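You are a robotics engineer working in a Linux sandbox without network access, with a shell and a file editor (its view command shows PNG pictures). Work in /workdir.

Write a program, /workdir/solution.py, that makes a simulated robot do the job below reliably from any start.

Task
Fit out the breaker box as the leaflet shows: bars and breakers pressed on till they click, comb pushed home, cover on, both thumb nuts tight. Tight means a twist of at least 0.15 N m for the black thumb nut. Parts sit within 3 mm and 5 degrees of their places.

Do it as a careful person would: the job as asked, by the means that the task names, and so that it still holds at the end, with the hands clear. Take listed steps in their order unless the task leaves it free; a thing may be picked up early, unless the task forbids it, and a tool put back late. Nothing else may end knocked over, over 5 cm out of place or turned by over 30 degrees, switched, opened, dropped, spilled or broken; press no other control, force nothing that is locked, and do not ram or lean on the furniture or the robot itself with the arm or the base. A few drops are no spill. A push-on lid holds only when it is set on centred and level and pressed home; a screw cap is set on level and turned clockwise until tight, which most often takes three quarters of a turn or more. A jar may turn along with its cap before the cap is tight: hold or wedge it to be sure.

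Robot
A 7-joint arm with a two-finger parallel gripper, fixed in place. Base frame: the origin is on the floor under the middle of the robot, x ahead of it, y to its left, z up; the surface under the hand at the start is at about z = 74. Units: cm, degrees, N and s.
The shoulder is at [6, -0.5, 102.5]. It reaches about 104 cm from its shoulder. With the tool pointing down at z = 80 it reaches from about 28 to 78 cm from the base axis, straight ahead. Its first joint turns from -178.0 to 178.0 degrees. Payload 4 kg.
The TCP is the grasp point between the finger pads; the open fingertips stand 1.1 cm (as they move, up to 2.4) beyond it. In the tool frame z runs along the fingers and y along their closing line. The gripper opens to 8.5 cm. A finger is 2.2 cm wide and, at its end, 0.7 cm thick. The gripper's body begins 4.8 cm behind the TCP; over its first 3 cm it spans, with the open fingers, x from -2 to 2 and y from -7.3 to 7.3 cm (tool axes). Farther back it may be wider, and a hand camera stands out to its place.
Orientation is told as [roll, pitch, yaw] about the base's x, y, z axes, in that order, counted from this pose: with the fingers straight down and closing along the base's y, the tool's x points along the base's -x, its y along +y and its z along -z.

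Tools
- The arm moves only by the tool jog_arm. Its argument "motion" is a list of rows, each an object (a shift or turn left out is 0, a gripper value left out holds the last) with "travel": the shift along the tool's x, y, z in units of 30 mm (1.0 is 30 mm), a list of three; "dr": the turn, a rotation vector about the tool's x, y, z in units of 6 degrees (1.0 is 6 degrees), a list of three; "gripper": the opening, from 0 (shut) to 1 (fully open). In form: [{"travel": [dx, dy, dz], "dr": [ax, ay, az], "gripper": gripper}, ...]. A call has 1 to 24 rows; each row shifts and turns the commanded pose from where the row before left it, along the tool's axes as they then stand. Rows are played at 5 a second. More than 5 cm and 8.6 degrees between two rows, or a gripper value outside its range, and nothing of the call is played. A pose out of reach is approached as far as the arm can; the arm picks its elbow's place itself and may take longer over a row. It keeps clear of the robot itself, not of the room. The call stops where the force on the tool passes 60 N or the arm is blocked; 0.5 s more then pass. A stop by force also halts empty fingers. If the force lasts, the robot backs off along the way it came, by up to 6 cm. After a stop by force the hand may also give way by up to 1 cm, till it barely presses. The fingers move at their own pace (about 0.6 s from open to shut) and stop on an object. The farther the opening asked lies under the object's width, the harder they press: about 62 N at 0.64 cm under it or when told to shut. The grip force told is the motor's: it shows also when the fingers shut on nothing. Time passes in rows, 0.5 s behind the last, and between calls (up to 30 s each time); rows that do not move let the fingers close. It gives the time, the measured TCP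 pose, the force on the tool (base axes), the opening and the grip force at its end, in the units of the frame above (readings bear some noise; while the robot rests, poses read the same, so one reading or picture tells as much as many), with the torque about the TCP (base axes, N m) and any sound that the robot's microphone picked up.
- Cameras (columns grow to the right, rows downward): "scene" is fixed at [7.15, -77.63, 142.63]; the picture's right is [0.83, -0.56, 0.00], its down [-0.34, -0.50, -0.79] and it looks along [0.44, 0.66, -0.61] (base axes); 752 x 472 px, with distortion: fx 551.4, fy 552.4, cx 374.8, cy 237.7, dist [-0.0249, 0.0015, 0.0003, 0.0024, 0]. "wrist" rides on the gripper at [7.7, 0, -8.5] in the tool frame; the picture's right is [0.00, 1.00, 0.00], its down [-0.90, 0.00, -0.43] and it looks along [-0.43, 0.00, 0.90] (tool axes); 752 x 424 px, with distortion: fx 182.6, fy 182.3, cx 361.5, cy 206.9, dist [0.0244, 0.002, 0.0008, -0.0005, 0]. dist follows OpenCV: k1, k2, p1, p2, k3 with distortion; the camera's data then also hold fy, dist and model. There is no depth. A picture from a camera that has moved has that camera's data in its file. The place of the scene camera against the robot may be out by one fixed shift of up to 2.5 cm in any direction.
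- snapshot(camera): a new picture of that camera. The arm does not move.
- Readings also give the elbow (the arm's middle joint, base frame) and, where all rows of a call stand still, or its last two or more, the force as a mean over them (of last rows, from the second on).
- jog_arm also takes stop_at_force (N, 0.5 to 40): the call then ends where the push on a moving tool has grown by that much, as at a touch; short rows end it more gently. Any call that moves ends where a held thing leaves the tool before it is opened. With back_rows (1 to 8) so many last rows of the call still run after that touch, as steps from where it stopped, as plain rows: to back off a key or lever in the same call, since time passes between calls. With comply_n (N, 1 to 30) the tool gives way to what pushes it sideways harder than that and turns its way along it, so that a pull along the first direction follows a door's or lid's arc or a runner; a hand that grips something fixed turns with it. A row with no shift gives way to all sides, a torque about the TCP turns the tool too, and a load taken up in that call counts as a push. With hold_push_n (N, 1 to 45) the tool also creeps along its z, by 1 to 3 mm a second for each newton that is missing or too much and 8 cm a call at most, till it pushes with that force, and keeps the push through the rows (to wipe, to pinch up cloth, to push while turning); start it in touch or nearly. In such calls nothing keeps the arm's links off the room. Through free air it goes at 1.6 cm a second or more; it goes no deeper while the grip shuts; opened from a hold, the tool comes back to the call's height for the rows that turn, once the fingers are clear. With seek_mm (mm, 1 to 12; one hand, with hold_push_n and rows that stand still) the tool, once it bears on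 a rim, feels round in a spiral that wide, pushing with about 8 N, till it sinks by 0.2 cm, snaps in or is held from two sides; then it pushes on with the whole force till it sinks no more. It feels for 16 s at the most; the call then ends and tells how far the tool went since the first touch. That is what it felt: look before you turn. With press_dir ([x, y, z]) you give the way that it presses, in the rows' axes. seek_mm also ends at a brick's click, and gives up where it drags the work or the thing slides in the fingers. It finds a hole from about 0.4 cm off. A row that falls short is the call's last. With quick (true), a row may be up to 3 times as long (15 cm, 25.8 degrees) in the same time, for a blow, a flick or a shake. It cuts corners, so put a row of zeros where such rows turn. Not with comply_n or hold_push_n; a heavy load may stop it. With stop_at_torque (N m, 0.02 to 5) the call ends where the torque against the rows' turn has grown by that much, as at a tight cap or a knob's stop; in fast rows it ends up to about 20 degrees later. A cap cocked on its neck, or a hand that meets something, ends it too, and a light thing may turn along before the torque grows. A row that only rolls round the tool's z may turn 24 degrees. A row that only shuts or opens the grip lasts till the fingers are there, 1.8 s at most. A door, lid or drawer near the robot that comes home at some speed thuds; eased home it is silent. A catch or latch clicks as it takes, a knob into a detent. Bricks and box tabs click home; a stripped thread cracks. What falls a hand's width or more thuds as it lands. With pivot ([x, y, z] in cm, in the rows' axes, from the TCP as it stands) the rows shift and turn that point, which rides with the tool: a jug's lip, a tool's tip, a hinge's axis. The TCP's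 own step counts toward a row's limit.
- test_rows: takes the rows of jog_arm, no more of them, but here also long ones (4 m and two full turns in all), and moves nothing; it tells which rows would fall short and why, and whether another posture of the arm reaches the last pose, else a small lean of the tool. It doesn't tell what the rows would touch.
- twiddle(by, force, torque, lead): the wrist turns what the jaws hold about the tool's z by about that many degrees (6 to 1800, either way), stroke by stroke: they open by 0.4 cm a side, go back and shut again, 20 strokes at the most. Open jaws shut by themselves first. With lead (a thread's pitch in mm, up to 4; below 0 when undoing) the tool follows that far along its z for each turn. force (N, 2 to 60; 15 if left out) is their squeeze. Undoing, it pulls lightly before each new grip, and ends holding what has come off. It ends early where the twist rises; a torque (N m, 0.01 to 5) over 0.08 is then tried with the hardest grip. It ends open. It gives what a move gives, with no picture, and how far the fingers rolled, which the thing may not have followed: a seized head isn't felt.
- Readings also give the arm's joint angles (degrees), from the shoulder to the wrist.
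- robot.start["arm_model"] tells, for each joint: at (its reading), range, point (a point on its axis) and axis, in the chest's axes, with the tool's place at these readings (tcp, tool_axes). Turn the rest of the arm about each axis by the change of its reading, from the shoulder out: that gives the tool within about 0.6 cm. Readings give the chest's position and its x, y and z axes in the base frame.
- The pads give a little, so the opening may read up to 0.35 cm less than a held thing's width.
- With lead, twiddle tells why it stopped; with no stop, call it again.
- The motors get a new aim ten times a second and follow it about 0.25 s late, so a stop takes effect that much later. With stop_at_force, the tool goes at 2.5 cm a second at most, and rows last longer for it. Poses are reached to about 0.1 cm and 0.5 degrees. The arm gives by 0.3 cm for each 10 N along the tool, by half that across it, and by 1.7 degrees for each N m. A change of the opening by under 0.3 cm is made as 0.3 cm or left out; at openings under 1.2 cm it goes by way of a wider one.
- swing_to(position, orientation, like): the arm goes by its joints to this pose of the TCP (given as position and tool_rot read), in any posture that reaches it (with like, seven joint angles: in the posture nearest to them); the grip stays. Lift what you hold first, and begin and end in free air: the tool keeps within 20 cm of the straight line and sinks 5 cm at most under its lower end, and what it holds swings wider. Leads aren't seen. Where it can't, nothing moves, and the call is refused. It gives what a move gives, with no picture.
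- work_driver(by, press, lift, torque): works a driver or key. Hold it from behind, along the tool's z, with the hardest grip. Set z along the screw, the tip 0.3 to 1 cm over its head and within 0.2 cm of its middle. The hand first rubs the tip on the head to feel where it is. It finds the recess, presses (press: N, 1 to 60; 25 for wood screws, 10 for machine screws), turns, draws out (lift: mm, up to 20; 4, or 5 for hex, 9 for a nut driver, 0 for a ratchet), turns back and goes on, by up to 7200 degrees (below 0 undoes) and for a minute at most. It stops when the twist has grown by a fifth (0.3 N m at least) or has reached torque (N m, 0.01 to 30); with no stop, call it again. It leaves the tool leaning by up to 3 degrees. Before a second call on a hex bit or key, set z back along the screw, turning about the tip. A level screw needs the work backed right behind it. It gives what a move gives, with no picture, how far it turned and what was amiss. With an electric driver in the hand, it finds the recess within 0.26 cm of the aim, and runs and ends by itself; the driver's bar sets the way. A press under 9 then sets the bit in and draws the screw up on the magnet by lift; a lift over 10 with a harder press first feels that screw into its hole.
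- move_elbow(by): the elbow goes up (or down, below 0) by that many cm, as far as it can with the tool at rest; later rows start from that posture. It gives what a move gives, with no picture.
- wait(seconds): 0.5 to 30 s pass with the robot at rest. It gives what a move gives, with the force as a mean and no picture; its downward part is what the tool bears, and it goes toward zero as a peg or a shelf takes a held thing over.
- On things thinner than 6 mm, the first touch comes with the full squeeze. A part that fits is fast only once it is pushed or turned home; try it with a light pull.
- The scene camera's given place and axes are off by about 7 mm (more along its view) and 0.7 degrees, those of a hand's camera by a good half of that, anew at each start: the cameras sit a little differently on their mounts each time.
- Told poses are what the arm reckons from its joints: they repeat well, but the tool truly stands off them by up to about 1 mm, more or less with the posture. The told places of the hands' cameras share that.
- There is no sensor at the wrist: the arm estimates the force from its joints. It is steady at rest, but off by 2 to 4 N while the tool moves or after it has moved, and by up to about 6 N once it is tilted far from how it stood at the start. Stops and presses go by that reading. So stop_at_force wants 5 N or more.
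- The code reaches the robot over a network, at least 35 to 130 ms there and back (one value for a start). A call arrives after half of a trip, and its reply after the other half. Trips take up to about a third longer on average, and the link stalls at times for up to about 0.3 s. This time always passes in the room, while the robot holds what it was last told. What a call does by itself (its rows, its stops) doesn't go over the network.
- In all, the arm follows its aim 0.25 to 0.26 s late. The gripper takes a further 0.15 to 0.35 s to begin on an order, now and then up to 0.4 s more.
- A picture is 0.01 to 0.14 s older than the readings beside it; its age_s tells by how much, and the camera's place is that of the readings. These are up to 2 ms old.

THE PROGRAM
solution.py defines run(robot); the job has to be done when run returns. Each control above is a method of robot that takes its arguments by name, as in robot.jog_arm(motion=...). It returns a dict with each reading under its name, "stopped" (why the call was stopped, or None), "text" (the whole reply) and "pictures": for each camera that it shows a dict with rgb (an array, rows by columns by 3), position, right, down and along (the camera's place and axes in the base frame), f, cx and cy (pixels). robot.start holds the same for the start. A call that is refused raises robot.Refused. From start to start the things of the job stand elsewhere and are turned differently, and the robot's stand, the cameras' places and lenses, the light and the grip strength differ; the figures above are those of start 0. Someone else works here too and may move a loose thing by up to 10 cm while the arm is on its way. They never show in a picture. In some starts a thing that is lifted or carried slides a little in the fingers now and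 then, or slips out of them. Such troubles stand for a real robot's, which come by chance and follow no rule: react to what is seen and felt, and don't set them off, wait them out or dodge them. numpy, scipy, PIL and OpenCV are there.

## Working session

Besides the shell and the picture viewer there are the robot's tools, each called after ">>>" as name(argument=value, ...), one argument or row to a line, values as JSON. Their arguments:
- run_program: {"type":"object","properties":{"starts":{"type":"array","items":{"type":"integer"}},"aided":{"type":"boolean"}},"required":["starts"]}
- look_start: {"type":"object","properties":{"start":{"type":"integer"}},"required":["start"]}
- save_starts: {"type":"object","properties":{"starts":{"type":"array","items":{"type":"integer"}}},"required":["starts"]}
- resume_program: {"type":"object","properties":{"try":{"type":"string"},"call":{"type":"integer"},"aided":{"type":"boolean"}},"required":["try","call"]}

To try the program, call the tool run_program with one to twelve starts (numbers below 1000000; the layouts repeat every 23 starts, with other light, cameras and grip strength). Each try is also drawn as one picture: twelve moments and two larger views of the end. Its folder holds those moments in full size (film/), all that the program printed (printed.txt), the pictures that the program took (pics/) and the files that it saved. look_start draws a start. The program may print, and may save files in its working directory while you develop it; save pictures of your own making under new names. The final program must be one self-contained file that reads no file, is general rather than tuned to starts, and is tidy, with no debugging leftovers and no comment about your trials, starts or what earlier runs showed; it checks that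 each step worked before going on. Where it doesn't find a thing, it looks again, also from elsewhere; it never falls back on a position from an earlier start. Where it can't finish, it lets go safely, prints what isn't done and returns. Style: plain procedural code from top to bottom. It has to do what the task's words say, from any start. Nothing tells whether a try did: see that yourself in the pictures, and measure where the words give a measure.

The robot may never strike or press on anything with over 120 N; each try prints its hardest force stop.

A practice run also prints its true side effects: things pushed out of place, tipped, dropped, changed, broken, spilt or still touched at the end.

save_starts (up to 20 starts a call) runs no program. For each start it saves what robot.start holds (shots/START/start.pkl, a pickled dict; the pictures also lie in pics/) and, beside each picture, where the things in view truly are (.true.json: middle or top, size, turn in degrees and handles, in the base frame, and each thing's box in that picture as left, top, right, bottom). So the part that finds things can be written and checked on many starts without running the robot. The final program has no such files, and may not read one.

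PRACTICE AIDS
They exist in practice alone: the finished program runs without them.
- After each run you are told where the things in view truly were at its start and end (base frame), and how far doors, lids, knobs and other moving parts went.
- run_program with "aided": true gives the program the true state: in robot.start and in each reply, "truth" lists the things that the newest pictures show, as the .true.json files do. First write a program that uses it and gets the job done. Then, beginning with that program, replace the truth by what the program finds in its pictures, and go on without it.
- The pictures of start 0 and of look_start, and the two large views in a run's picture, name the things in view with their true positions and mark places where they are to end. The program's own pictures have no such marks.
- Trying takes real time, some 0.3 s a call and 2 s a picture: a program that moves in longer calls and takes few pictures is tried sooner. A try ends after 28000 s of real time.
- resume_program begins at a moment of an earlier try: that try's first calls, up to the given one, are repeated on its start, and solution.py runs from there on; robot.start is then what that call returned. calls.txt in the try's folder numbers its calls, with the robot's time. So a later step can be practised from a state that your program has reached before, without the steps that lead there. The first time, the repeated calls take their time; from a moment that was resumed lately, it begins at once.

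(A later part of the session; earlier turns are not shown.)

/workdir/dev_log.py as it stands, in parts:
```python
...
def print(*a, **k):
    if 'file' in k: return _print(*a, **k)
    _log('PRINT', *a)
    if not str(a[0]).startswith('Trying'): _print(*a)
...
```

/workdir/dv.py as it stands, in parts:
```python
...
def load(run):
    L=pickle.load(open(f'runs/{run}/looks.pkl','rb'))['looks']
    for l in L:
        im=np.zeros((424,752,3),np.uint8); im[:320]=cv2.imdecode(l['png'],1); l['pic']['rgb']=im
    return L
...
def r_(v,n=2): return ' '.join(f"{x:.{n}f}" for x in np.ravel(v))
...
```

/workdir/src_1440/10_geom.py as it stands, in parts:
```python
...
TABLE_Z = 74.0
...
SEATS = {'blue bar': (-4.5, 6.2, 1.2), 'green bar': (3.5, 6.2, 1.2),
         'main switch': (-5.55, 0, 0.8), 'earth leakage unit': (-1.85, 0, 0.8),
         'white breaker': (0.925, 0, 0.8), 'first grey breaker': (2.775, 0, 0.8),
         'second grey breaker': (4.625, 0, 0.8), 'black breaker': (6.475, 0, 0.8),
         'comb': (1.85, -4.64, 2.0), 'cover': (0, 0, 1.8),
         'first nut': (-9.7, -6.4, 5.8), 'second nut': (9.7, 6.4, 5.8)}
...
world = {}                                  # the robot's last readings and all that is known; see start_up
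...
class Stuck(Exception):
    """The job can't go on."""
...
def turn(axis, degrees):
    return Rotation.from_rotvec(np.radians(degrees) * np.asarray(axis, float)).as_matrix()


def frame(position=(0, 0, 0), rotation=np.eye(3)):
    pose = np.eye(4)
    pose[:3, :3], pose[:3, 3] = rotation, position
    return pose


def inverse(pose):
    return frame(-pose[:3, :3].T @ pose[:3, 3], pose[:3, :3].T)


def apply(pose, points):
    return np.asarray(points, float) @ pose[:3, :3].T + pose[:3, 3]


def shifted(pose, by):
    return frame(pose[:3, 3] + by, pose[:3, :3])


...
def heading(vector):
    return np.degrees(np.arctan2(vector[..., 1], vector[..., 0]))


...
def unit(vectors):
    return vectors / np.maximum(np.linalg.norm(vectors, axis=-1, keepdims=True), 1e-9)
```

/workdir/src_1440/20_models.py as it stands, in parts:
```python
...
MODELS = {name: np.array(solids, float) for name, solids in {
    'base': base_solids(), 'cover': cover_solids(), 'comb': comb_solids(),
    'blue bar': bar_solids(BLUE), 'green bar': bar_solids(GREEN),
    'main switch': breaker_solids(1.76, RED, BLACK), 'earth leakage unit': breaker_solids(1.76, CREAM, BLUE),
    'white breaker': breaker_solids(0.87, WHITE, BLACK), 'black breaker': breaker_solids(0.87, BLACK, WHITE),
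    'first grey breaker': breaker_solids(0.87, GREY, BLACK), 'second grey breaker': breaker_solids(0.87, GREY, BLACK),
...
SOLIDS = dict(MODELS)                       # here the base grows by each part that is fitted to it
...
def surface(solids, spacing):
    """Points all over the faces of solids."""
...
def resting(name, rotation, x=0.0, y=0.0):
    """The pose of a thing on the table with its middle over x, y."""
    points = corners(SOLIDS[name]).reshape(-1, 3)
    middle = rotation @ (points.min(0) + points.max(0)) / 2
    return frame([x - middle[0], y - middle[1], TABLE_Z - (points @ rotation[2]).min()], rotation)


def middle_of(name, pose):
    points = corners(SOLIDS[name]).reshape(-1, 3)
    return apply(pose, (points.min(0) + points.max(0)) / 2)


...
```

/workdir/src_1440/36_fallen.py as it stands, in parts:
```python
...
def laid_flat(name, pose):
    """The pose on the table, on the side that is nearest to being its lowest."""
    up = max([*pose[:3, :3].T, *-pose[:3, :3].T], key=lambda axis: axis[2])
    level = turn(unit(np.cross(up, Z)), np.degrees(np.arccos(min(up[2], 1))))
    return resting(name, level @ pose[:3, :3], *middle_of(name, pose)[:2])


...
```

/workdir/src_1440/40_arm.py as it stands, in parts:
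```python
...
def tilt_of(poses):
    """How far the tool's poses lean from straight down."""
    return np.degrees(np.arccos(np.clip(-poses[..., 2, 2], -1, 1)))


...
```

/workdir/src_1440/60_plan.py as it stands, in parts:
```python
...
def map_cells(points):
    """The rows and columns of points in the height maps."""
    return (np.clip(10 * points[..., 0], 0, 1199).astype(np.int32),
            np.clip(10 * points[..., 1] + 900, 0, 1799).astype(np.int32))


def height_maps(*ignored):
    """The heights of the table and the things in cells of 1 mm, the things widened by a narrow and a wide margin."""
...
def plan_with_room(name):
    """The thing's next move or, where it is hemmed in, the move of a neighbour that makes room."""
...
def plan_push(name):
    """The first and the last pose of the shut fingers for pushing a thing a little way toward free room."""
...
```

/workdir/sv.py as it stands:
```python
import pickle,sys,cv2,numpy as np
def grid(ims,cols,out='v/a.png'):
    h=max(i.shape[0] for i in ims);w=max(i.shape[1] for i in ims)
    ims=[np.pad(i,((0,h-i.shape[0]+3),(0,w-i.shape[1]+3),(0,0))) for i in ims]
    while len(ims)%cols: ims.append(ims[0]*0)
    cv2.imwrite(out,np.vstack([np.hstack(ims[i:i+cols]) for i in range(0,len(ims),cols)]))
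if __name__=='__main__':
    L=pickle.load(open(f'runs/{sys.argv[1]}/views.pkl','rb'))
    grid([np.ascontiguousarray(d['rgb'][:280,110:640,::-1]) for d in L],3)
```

```bash
cd /workdir; python - <<'E'
import cv2,glob,numpy as np
T=[]
for run in ('156','157'):
    fs=sorted(glob.glob(f'runs/044_start{run}/pics/*_wrist.png'))[-3:]
    T.append(np.hstack([cv2.resize(cv2.imread(f)[40:290,170:560],None,fx=1.55,fy=1.55,interpolation=cv2.INTER_CUBIC) for f in fs]))
cv2.imwrite('v/a.png',np.vstack(T))
E
grep -h survey runs/044_start15[67]/log.txt; cat t77.py | head -40; cat src/36_fallen.py
```

```text
  45    67 survey 43.5 67.8 mount 0.15 0.12 -0.43 /0.0 0.3 -0.0
  45    75 survey 43.5 68.4 mount -0.01 0.01 -0.77 /-0.1 0.5 -0.2
from dv import *
import dv; dv.within_reach=lambda *p: True
L=load('037_start77'); V=[enter(l) for l in L[15:18]]; P=world['poses']; world['lost']=[]
for n,g in (('blue bar',P['base']@nudge(np.array([1.45,4.95,1.74,-11.17,131.79,-104.66]))),('comb',resting('comb',turn(Z,90)@turn(X,233),76.5,40)),('white breaker',resting('white breaker',turn(Z,90)@turn(Y,90),74,-50))):
    P[n]=g; t0=time.time(); a,b=plan_push(n); print(n,r_(middle_of(n,g),1),r_(a[:3,3],1),r_(b[:3,3],1),tilt_of(a),roll_of(a),time.time()-t0)


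# ---------------------------------------------------------------- finding fallen things

def within(solids, points):
    """Whether each of the points lies in one of the solids."""
    boxed = ((points[:, None] > solids[:, 0:6:2]) & (points[:, None] < solids[:, 1:6:2])).all(2)
    radial = np.linalg.norm(points[:, None, :2] - (solids[:, 0:4:2] + solids[:, 1:4:2]) / 2, axis=2)
    return (boxed & ((solids[:, 7] == 0) | (radial < (solids[:, 1] - solids[:, 0]) / 2))).any(1)


def probes(name):
    """Random points about a thing's middle: on its outer edges, each with the edge's direction and the
    normals of the two faces that meet there, and within it, each with its paint."""
    solids, draw, middle = MODELS[name], np.random.default_rng(0), middle_of(name, np.eye(4))
    points, ways = outline(solids, np.zeros(3), 0.1)
    first = np.where(np.abs(ways[:, 2:]) > 0.5, X, np.cross(ways, Z))
    second = np.cross(ways, first)
    signs = np.array([(1, 1), (1, -1), (-1, 1), (-1, -1)])
    filled = np.array([within(solids, points - 0.02 * (a * first + b * second)) for a, b in signs])
    signs = signs[filled.argmax(0)]
    edges = np.stack([points - middle, ways, signs[:, :1] * first, signs[:, 1:] * second], 1)[filled.sum(0) == 1]
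    axis = np.abs(edges[:, 1]).argmax(1)
    share = np.bincount(axis)[axis] ** -0.5
    cloud = draw.uniform(solids[:, 0:6:2].min(0) + 0.15, solids[:, 1:6:2].max(0) - 0.15, (3000, 3))
    cloud = cloud[within(solids, cloud)][:60]
    paints = solids[np.argmax([within(solid[None], cloud) for solid in solids], 0), 6].astype(int)
    return edges[draw.choice(len(edges), 120, False, share / share.sum())], cloud - middle, paints


def clues(name, view, grid):
    """A view as seen on a grid on the table: its edges that no known thing accounts for, in three
    sharpnesses and eight directions, and how well each paint suits it."""
    pixels, origin = project(view, grid), eye(view)
    shown = sample(view['free'], pixels)
    seen = cv2.GaussianBlur(tones(sample(view['image'], pixels)).astype(np.float32), (0, 0), 0.8)
    _, owner, paint, normal = cast(origin, (grid - origin)[::2, ::2].reshape(-1, 3), bodies_but(name))
    known = np.c_[owner, paint, normal].reshape(*grid[::2, ::2].shape[:2], 5).astype(np.float32)
    known = cv2.resize(known, grid.shape[1::-1], interpolation=cv2.INTER_NEAREST)
    known[..., 0] += 50 * (grid[..., 0] < world['front']) + 100 * (grid[..., 0] > world['foot'])
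    explained = cv2.morphologyEx(known, cv2.MORPH_GRADIENT, np.ones((3, 3))).max(2) > 0.1
    trust = np.where(explained, 0.25, 1) * cv2.erode(shown, np.ones((5, 5)))
    slopes = np.array(np.gradient(seen * [1, 1.5, 1.5], axis=(0, 1)))
    normals = np.array([turn(Z, 22.5 * k)[:2, 1] for k in range(8)])
    strength = np.linalg.norm(np.tensordot(normals, slopes, 1), axis=-1).astype(np.float32)
    edges = []
    for k, (nx, ny) in enumerate(normals):
        end = np.round([3 * nx, -3 * ny]).astype(int)
        stroke = cv2.line(np.zeros((7, 7), np.float32), (3 + end).tolist(), (3 - end).tolist(), 1)
        ridge = cv2.filter2D(strength[k] - strength[k - 4], -1, stroke / stroke.sum())
        ridge = np.maximum(ridge - np.maximum(cv2.morphologyEx(ridge, cv2.MORPH_OPEN, np.ones((7, 7))), 0), 0)
        ridge = trust * ridge / (ridge + 0.02)
        wide = [cv2.GaussianBlur(cv2.dilate(ridge, np.ones((size, size))), (0, 0), 0.4 * size + 0.4)
                for size in (5, 3, 1)]
        edges.append([each - 0.7 * cv2.blur(each, (41, 41)) for each in wide])
    off = seen - tones(PAINTS)[:, None, None]
    leeway = 0.15 + 0.3 * np.linalg.norm(tones(PAINTS)[:, 1:], axis=1)[:, None, None]
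    misfit = (np.maximum(np.abs(off[..., 0] + 0.15) - 0.45, 0) / 0.25) ** 2 + (off[..., 1:] ** 2).sum(-1) / leeway ** 2
    colours = (2 / (1 + misfit) - 1) * shown * (known[..., 1] != np.arange(len(PAINTS))[:, None, None])
    return np.array(edges, np.float32).swapaxes(0, 1), colours.astype(np.float32)


def clue_scores(middles, rotations, marks, sights, grid, heights, level, share):
    """How well the clues suit a thing at many poses, less what it would sink into other things."""
    edges, cloud, paints = (part[:int(len(part) * share)] for part in marks)
    points, ways, first, second, inner = (
        np.einsum('nij,kj->ink', rotations.astype(np.float32), part.astype(np.float32), optimize=True)
        for part in (*edges.swapaxes(0, 1), cloud))
    total = 0
    for origin, edge_maps, colour_maps in sights:
        start = (middles - origin).T[..., None].astype(np.float32)
        rays, spots = points + start, []
        for ray in (rays, inner + start):
            spot = ray[:2] * (np.float32((TABLE_Z - origin[2]) / FINE_CELL) / ray[2])
            spot += np.float32((origin - grid[0, 0])[:2, None, None] / FINE_CELL + 0.5)
            spots.append([np.clip(spot[k].astype(np.int32), 0, grid.shape[k] - 1) for k in (0, 1)])
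        way = ways[:2] - rays[:2] * (ways[2] / rays[2])
        direction = (np.arctan2(way[1], way[0]) * np.float32(8 / np.pi) + np.float32(16.5)).astype(np.int32) % 8
        facing = [(normal * rays).sum(0) < 0 for normal in (first, second)]
        weight = np.minimum(np.hypot(*way), 1) * ((facing[0] | facing[1]) - np.float32(0.5) * (facing[0] & facing[1]))
        total = total + (weight * edge_maps[level][direction, spots[0][0], spots[0][1]]).sum(1) / (weight.sum(1) + 0.1)
        total = total + 0.5 * colour_maps[paints, spots[1][0], spots[1][1]].mean(1)
    placed = middles[:, None].astype(np.float32) + np.moveaxis(points, 0, 2)
    gaps = placed[..., 2] - heights[map_cells(placed)]
    return total / len(sights) - 0.3 * np.clip(-gaps - 0.3, 0, 1).mean(1) - 0.1 * np.maximum(gaps.min(1) - 1, 0)


def best_and_varied(scores, middles, rotations, count):
    """The indices of the best poses, with no more than a twentieth of them about one spot and with one side up."""
    order = np.argsort(-scores)
    kinds = (middles[order, :2] // 4) @ (10, 10000) + np.c_[rotations[order, 2], -rotations[order, 2]].argmax(1)
    grouped = np.argsort(kinds, kind='stable')
    rank = np.arange(len(kinds)) - np.searchsorted(kinds[grouped], kinds[grouped])
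    return order[np.sort(grouped[rank < count / 20])][:count]


def fallen_hints(name, views, last):
    """Scores and likely poses of a fallen thing: many are drawn at random, and the best are varied and kept."""
    draw, marks, heights, count = np.random.default_rng(world['plans']), probes(name), height_maps(name)[0], 200000
    centre = middle_of(name, last) * [1, 1, 0]
    grid = table_grid(centre[:2] - 26, centre[:2] + 26, FINE_CELL)
    scene = marks, [(eye(view), *clues(name, view, grid)) for view in views], grid, heights
    rests = [turn(X, angle) for angle in (0, 0, 90, 180, 270)] + [turn(Y, angle) for angle in (90, 90, -90, -90)]
    rests, spreads = (rests[:1], [0.1]) if name == 'cover' else (rests, [0, 0.2, 0.5])
    rests = np.array([turn(Z, yaw) @ rest for rest in rests for yaw in range(0, 360, 3)] + [last[:3, :3]] * 100)
    tips = Rotation.from_rotvec(draw.normal(0, 1, (count, 3)) * draw.choice(spreads, (count, 1)))
    rotations = tips.as_matrix() @ draw.choice(rests, count)
    middles = centre + draw.normal(0, 1, (count, 3)) * draw.choice([2, 5, 8], (count, 1)) * [1, 1, 0]
    scores = np.zeros(count)
    for part in np.array_split(np.arange(count), count // 2000):
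        points = middles[part, None] + marks[0][:40, 0] @ rotations[part].swapaxes(1, 2)
        lowest, highest = TABLE_Z - points[..., 2].min(1), (heights[map_cells(points)] - points[..., 2]).max(1)
        middles[part, 2] = lowest + np.clip(draw.uniform(-0.3, 1.6, len(part)), 0, 1) * np.maximum(highest - lowest, 0)
        scores[part] = clue_scores(middles[part], rotations[part], *scene, 0, 0.4)
    radius = np.linalg.norm(marks[0][:, 0], axis=1).max()
    for level, keep, reach, rounds in ((0, 2000, 0.6, 12), (0, 600, 0.4, 25), (1, 300, 0.25, 30), (2, 160, 0.12, 30)):
        best = best_and_varied(scores, middles, rotations, keep)
        middles, rotations = middles[best], rotations[best]
        scores = clue_scores(middles, rotations, *scene, level, 1)
        for _ in range(rounds):
            steps = draw.normal(0, reach, (2, len(best), 3)) * (draw.random((2, len(best), 3)) < 0.5)
            tried = middles + steps[0], Rotation.from_rotvec(1.5 * steps[1] / radius).as_matrix() @ rotations
            new = clue_scores(*tried, *scene, level, 1)
            better = new > scores
            middles[better], rotations[better], scores[better] = tried[0][better], tried[1][better], new[better]
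    hints = []
    for k in best_and_varied(scores, middles, rotations, 40):
        pose = frame(middles[k], rotations[k]) @ frame(-middle_of(name, np.eye(4)))
        if not any(alike(pose, other, 1, 20) for _, other in hints):
            hints.append((scores[k], pose))
    return hints


def laid_flat(name, pose):
    """The pose on the table, on the side that is nearest to being its lowest."""
    up = max([*pose[:3, :3].T, *-pose[:3, :3].T], key=lambda axis: axis[2])
    level = turn(unit(np.cross(up, Z)), np.degrees(np.arccos(min(up[2], 1))))
    return resting(name, level @ pose[:3, :3], *middle_of(name, pose)[:2])


def settle(name, hints, views):
    """Fits each hint (a score, a pose and a slack) to the views; returns the pose that then suits them best."""
    results = []
    for score, pose, slack in hints:
        pose = fit({name: pose}, views, (4, 3, 3, 2, 2), slack)[name]
        sunk = max(0, TABLE_Z - 0.3 - apply(pose, surface(SOLIDS[name], 1))[:, 2].min())
        score += sum(edge_shares(name, pose, views)[:2]) + 0.5 * colour_evidence(name, pose, views) - sunk
        results.append((score, pose))
    return max(results, key=lambda result: result[0])[1]


def find_fallen(name, views, last):
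    """Like find, for a thing that may lie in any way, on or against other things, near its last pose."""
    views = nearest_views(views, middle_of(name, last), 3)
    hints = fallen_hints(name, views, last)
    seat = world['poses']['base'] @ frame(SEATS[name])
    if np.hypot(*(seat - last)[:2, 3]) < 4:
        hints += [(hints[0][0], seat @ frame((0, y, 0.3))) for y in np.arange(-1.8, 1.9, 0.6)]
    pose = settle(name, [(0.7 * score, hint, FALLEN) for score, hint in hints], views)
    middle = frame(middle_of(name, np.eye(4)))
    flips = [pose @ middle @ frame(rotation=turn(Z, yaw) @ turn(X, roll)) @ inverse(middle)
             for yaw in (0, 180) for roll in range(0, 1 if name == 'cover' else 360, 90)]
    hints = [(0, flip, FALLEN) for flip in flips] + [(0.15, laid_flat(name, flip), ON_TABLE) for flip in flips]
    pose = settle(name, hints, views)
    if 'nut' in name:
        pose = pose @ frame(rotation=turn(Z, heading(pose[2, :3]) - 90))
    elif 'bar' in name:
        pose = pose @ frame(rotation=turn(Z, 180 * (pose[2, 1] < 0)))
    elif pose[2, 2] > 0.9 or name == 'comb' and pose[2, 1] > 0.7:
        pose = fit({name: right_way_round(name, pose, views[:2])}, views, (2, 2), FALLEN)[name]
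    return belief(name, pose, views), pose
```

View /workdir/v/a.png

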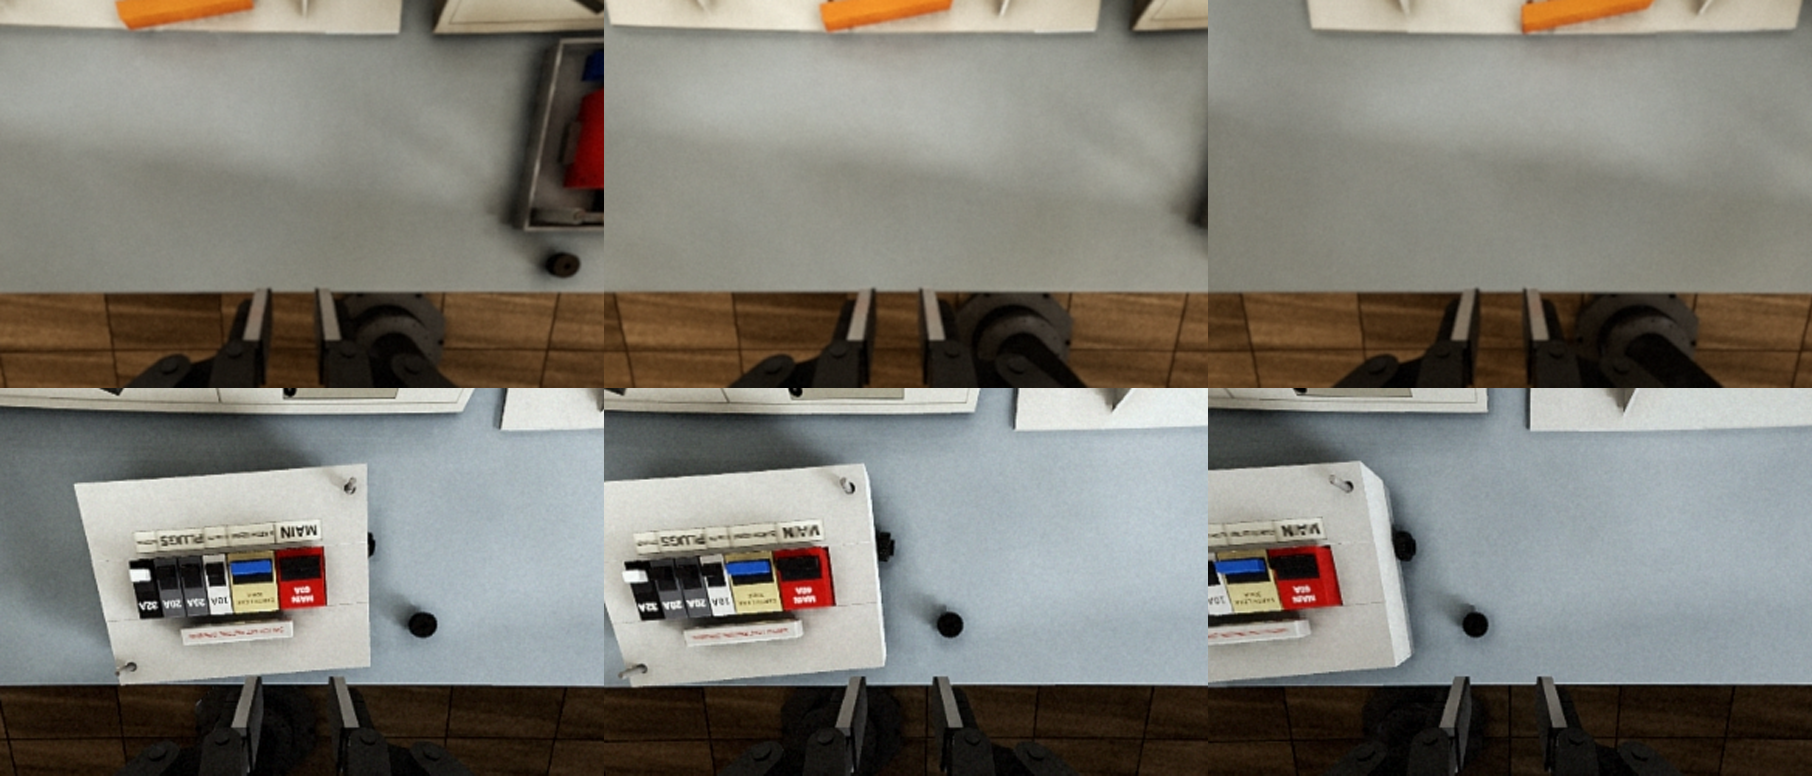

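```bash
cd /workdir; cat dv.py; cat ts.py; grep -n "UPSIDE_DOWN\b.*=\|^RESTS\|COMB_ROLLS" -A3 src/20_models.py | cut -c1-160 | head -40; grep -n "def bodies_but" -A8 src/*.py | cut -c1-170; grep -h "PRINT" runs/044_*/log.txt | sed 's/.*PRINT//' | sort | uniq -c
```

```text
import pickle,glob,sys,time
from sv import grid
for f in sorted(glob.glob('src/[1-8]*.py')): exec(compile(open(f).read(),f,'exec'))
world.update(missed=[],blocked=[],part=None,mount=np.eye(4),poses={},front=36,foot=84,held=None,plans=0,links=(42.07,31.44,30.95),shoulder=np.array([6,0,102.47]),width=8.5)
def mk(s):
    world['tcp']=s['tcp']; world['width']=s['width']; return make_view(s)
TN={'base':'base','cover':'cover','comb':'comb','blue':'blue bar','green':'green bar','red':'main switch','leak':'earth leakage unit','white':'white breaker','black b':'black breaker','grey':'grey breaker','nut':'nut'}
def truth(L):
    T={}
    for t in {(t['name'],tuple(t['centre'])):t for d in L for t in d['truth']}.values():
        for k,n in TN.items():
            if k in t['name']:
                if n in('grey breaker','nut'): n=('second ' if 'first '+n in T else 'first ')+n
                T[n]=t; break
    return T
centre=middle_of
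def show(v,n,p,k=4,pad=8):
    e=expected_edges(v,SOLIDS[n],p,bodies_but(n))
    if not len(e['pixels']): return np.zeros((9,9,3),np.uint8)
    off,st=find_edges(v,e,2); lo=np.maximum(e['pixels'].min(0).astype(int)-pad,0); hi=e['pixels'].max(0).astype(int)+pad
    im=cv2.resize(np.ascontiguousarray(v['rgb'][lo[1]:hi[1],lo[0]:hi[0],::-1]),None,fx=k,fy=k,interpolation=cv2.INTER_CUBIC)
    im=cv2.LUT(im,(255*(np.arange(256)/255)**0.7).astype(np.uint8))
    for q,o,s in zip(e['pixels'],off,st): cv2.circle(im,tuple(np.round((q-lo+.5)*k-.5).astype(int)),1,(0,255,0) if s>.1 and abs(o)<.8 else (0,0,255) if s>.1 else (255,0,255),-1)
    return im
def load(run):
    L=pickle.load(open(f'runs/{run}/looks.pkl','rb'))['looks']
    for l in L:
        im=np.zeros((424,752,3),np.uint8); im[:320]=cv2.imdecode(l['png'],1); l['pic']['rgb']=im
    return L
def enter(l):
    world.update({k:(dict(v) if isinstance(v,dict) else list(v) if isinstance(v,list) else v) for k,v in l['world'].items()}); SOLIDS['base']=np.vstack([MODELS['base']]+[MODELS[n]+np.r_[np.repeat(SEATS[n],2),0,0] for n in SEATS if len(l['base'])>24 and n not in world['poses'] and n not in world['lost']])
    return make_view(l['pic'])
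def r_(v,n=2): return ' '.join(f"{x:.{n}f}" for x in np.ravel(v))
def six(p): return r_(p[:3,3])+' /'+r_(twist(p[:3,:3]),2)
"""plans from synthetic toppled poses"""
from dv import *
import dv; dv.within_reach=lambda *p: True
L=load(sys.argv[1]); 
for n,rots in (('comb',(90,180,233)),('first nut',(180,90))):
  for a in rots:
    enter(L[14]); P=world['poses']=dict(world['poses']); world['lost']=[]; world['missed']=[]; world['blocked']=[]; c=middle_of(n,P[n])
    P[n]=resting(n,turn(Z,heading(P[n][:3,0]))@turn(X,a),*c[:2]); out=[]
    try:
        for i in range(8):
            m=plan_with_room(n); j=m['name']; A=P[j]@m['pick']; b=m['place']@m['tool']
            out.append(f"{j[:5] if j!=n else ''}w{m['width']:.1f} t{tilt_of(A):.0f}>"+(f"t{tilt_of(b):.0f} up{r_(m['place'][2,:3],0)}" if m['seat'] is None else 'S')); P[j]=m['place']
            if 'roll' in m:
                _,_,e,d=m['roll']; P[j]=laid_flat(j,P[j]@frame(e,turn(X,-d))@inverse(frame(e))); out[-1]+='roll'+r_(P[j][2,:3],0); continue
            if m['seat'] is not None: break
        else: raise Stuck('loop')
    except Stuck as e: out.append('STUCK '+r_(middle_of(n,P[n]),1)+' yaw %.0f'%heading(P[n][:3,0])+' strip '+r_([world['front'],world['foot']],0)+str({k[:9]:r_(middle_of(k,p)[:2],0) for k,p in P.items()}))
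    print(n,a,r_(c,0),' | '.join(out).replace('-0 ','0 '),flush=True)
81:RESTS = {name: [np.eye(3)] + [turn(axis, angle) for axis, angle in (
82-    () if name in ('base', 'cover') or 'nut' in name else
83-    ((X, 90), (X, 180)) if 'bar' in name or name == 'comb' else ((Y, 90), (Y, -90)))] for name in SOLIDS}
84-# The ways a toppled comb lies, each with how it is rolled toward upright: the lean of the fingers, the point
--
86:COMB_ROLLS = [(233, 0, (0, -0.46, -0.24), (0, 0.64, 1.6), 53),
87-              (180, 0, (0, -0.34, 0), (0, -0.64, 1.6), 90),
88-              (90, 17, (0, 0.64, 0.42), (0, -0.64, 0), 90)]
89:UPSIDE_DOWN = frame(1.6 * Z, turn(Y, 180))  # turns the comb over, end for end
90-
91-
92-def corners(solids):
src/32_fit.py:2:def bodies_but(*names):
src/32_fit.py-3-    """The solids and the pose of each known thing but the named ones."""
src/32_fit.py-4-    return [(SOLIDS[name], pose) for name, pose in world['poses'].items() if name not in names]
src/32_fit.py-5-
src/32_fit.py-6-
src/32_fit.py-7-def edge_equations(view, name, pose, reach):
src/32_fit.py-8-    """Misfits of a thing's edges in a picture, their weights, and how they change with its pose and the camera's."""
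src/32_fit.py-9-    edges = expected_edges(view, SOLIDS[name], pose, bodies_but(name))
src/32_fit.py-10-    if not len(edges['points']):
      1  Not done: comb, cover, first nut, second nut
      1  Not done: first nut, second nut
      1  Stopped: no way to take the comb
      1  Stopped: no way to take the first nut
     18  Trying again: it slipped out of the fingers
      1  Trying again: the fingers missed the black breaker
      1  Trying again: the fingers missed the blue bar
      1  Trying again: the fingers missed the comb
      1  Trying again: the place for the earth leakage unit was not free
```

```bash
cd /workdir; cat > mc.py <<'E'
"""Monte Carlo of the planner: a part lies somewhere along its way, also against the base and on the stands' feet. mc.py first last"""
from dv import *
import dv; dv.within_reach=lambda *p: True
RUNS=['044_start'+s for s in '146 154 157 160 161 162 163 164 166 168'.split()]+['041_start'+s for s in '124 125 126 127 128 130 132'.split()]
try: ST=pickle.load(open('mc_states.pkl','rb'))
except Exception:
    ST={}
    for r in RUNS:
        for l in pickle.load(open(f'runs/{r}/looks.pkl','rb'))['looks']:
            n=l['world']['part']
            if n and not l['world']['held'] and not l['world']['lost'] and (n!='blue bar' or l['asked']==(n,)): ST.setdefault((r,n),(l['world'],l['base']))
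    pickle.dump(ST,open('mc_states.pkl','wb'))
ROT={'bar':[(X,0),(X,90),(X,180),(X,270)],'comb':[(X,0),(X,90),(X,180),(X,233)],'nut':[(X,0),(X,180),(X,90)],'':[(X,0),(Y,90),(Y,-90),(Y,90),(Y,-90),(X,90)]}
def case(seed):
    g=np.random.default_rng(seed)
    while True:
        r=g.choice(RUNS); n=str(g.choice(['blue bar','green bar','main switch','white breaker','black breaker','comb','comb','first nut','second nut']))
        if (r,n) in ST: break
    w,b=ST[r,n]; world.update({k:(dict(v) if isinstance(v,dict) else list(v) if isinstance(v,list) else v) for k,v in w.items()}); SOLIDS['base']=b
    P=world['poses']; world.update(missed=[],blocked=[],pushes=0); a=middle_of(n,P[n]); s=apply(P['base'],SEATS[n]); H=height_maps(n)[0]
    rots=next(v for k,v in ROT.items() if k in n); ax,an=rots[g.integers(len(rots))]
    while True:
        c=a+g.choice([0,0,g.random(),1])*(s-a)+g.normal(0,4,3); R=turn(Z,g.uniform(0,360))@turn(ax,an); d=unit((c-P['base'][:3,3])*[1,1,0])
        for k in range(60):
            p=resting(n,R,*(c+0.2*k*d)[:2]); q=apply(p,surface(MODELS[n],0.4))
            if (H[map_cells(q)]<=TABLE_Z).all(): break
        else: continue
        m=middle_of(n,p)
        if m[0]>world['front']+1 and q[:,0].max()<world['foot']+(4 if abs(m[1]-world['middle stand'])>24 else 0): P[n]=p; return r,n,an
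def play(n):
    P=world['poses']; out=[]
    try:
        for i in range(12):
            m=plan_with_room(n)
            if not m:
                world['pushes']+=1
                if world['pushes']>5: raise Stuck('pushes')
                a,b=plan_push(n); d=(b-a)[:3,3]; P[n]=shifted(P[n],0.7*d); out.append(f'push{heading(d):.0f}'); continue
            j=m['name']; A=P[j]@m['pick']; out.append(f"{j[:5] if j!=n else ''}t{tilt_of(A):.0f}"+('S' if m['seat'] is not None and 'roll' not in m else ''))
            if 'roll' in m:
                _,_,e,d=m['roll']; P[j]=laid_flat(j,P[j]@frame(e,turn(X,-d))@inverse(frame(e))); out[-1]+='roll'; continue
            P[j]=m['place']
            if m['seat'] is not None: return 'ok',out
        raise Stuck('loop')
    except (Stuck,Setback) as e: return 'STUCK '+str(e)[:6],out
if __name__=='__main__':
    for seed in (range(int(sys.argv[1]),int(sys.argv[2])) if sys.argv[1]!='-' else map(int,sys.argv[2:])):
        r,n,an=case(seed); p=world['poses'][n]; m=middle_of(n,p); t=time.time(); res,out=play(n)
        print(seed,res,r[9:],n,an,'at',r_(m[:2],0),'yaw %.0f'%heading(p[:3,0] if abs(p[2,0])<.5 else p[:3,1]),'r%.0f'%np.hypot(*m[:2]),'foot%+.1f'%(m[0]-world['foot']),'inbase',r_(apply(inverse(world['poses']['base']),m)[:2],1),' '.join(out),'%.0fs'%(time.time()-t),flush=True)
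E
export OMP_NUM_THREADS=1 OPENBLAS_NUM_THREADS=1; python mc.py 0 1; (timeout 560 python mc.py 1 150 > mc_a.txt 2>&1 &) ; timeout 560 python mc.py 150 300 > mc_b.txt 2>&1; cat mc_a.txt mc_b.txt | wc -l; grep -h "STUCK\|Error" mc_a.txt mc_b.txt
```

```text
0 ok 128 comb 180 at 68 41 yaw -142 r79 foot-4.6 inbase -44.6 4.8 t0 t0roll t17roll t0S 3s
154
41 STUCK no way 125 second nut 90 at 64 -27 yaw 62 r70 foot-3.0 inbase 12.6 6.2  12s
55 STUCK no way 132 first nut 90 at 57 7 yaw -106 r57 foot-11.3 inbase -12.5 -1.5  23s
176 STUCK pushes 160 second nut 180 at 49 -12 yaw -65 r50 foot-18.9 inbase 2.7 -9.6 push90 push90 push-90 push90 push-90 74s
191 STUCK no way 154 second nut 0 at 76 -21 yaw 105 r79 foot-1.9 inbase 12.3 8.7  19s
212 STUCK no way 146 comb 233 at 63 54 yaw -2 r83 foot-15.4 inbase -53.2 -5.4 push30 push90 push60 push60 97s
218 STUCK no way 168 second nut 90 at 56 14 yaw 75 r58 foot-16.4 inbase 12.6 6.4  11s
```

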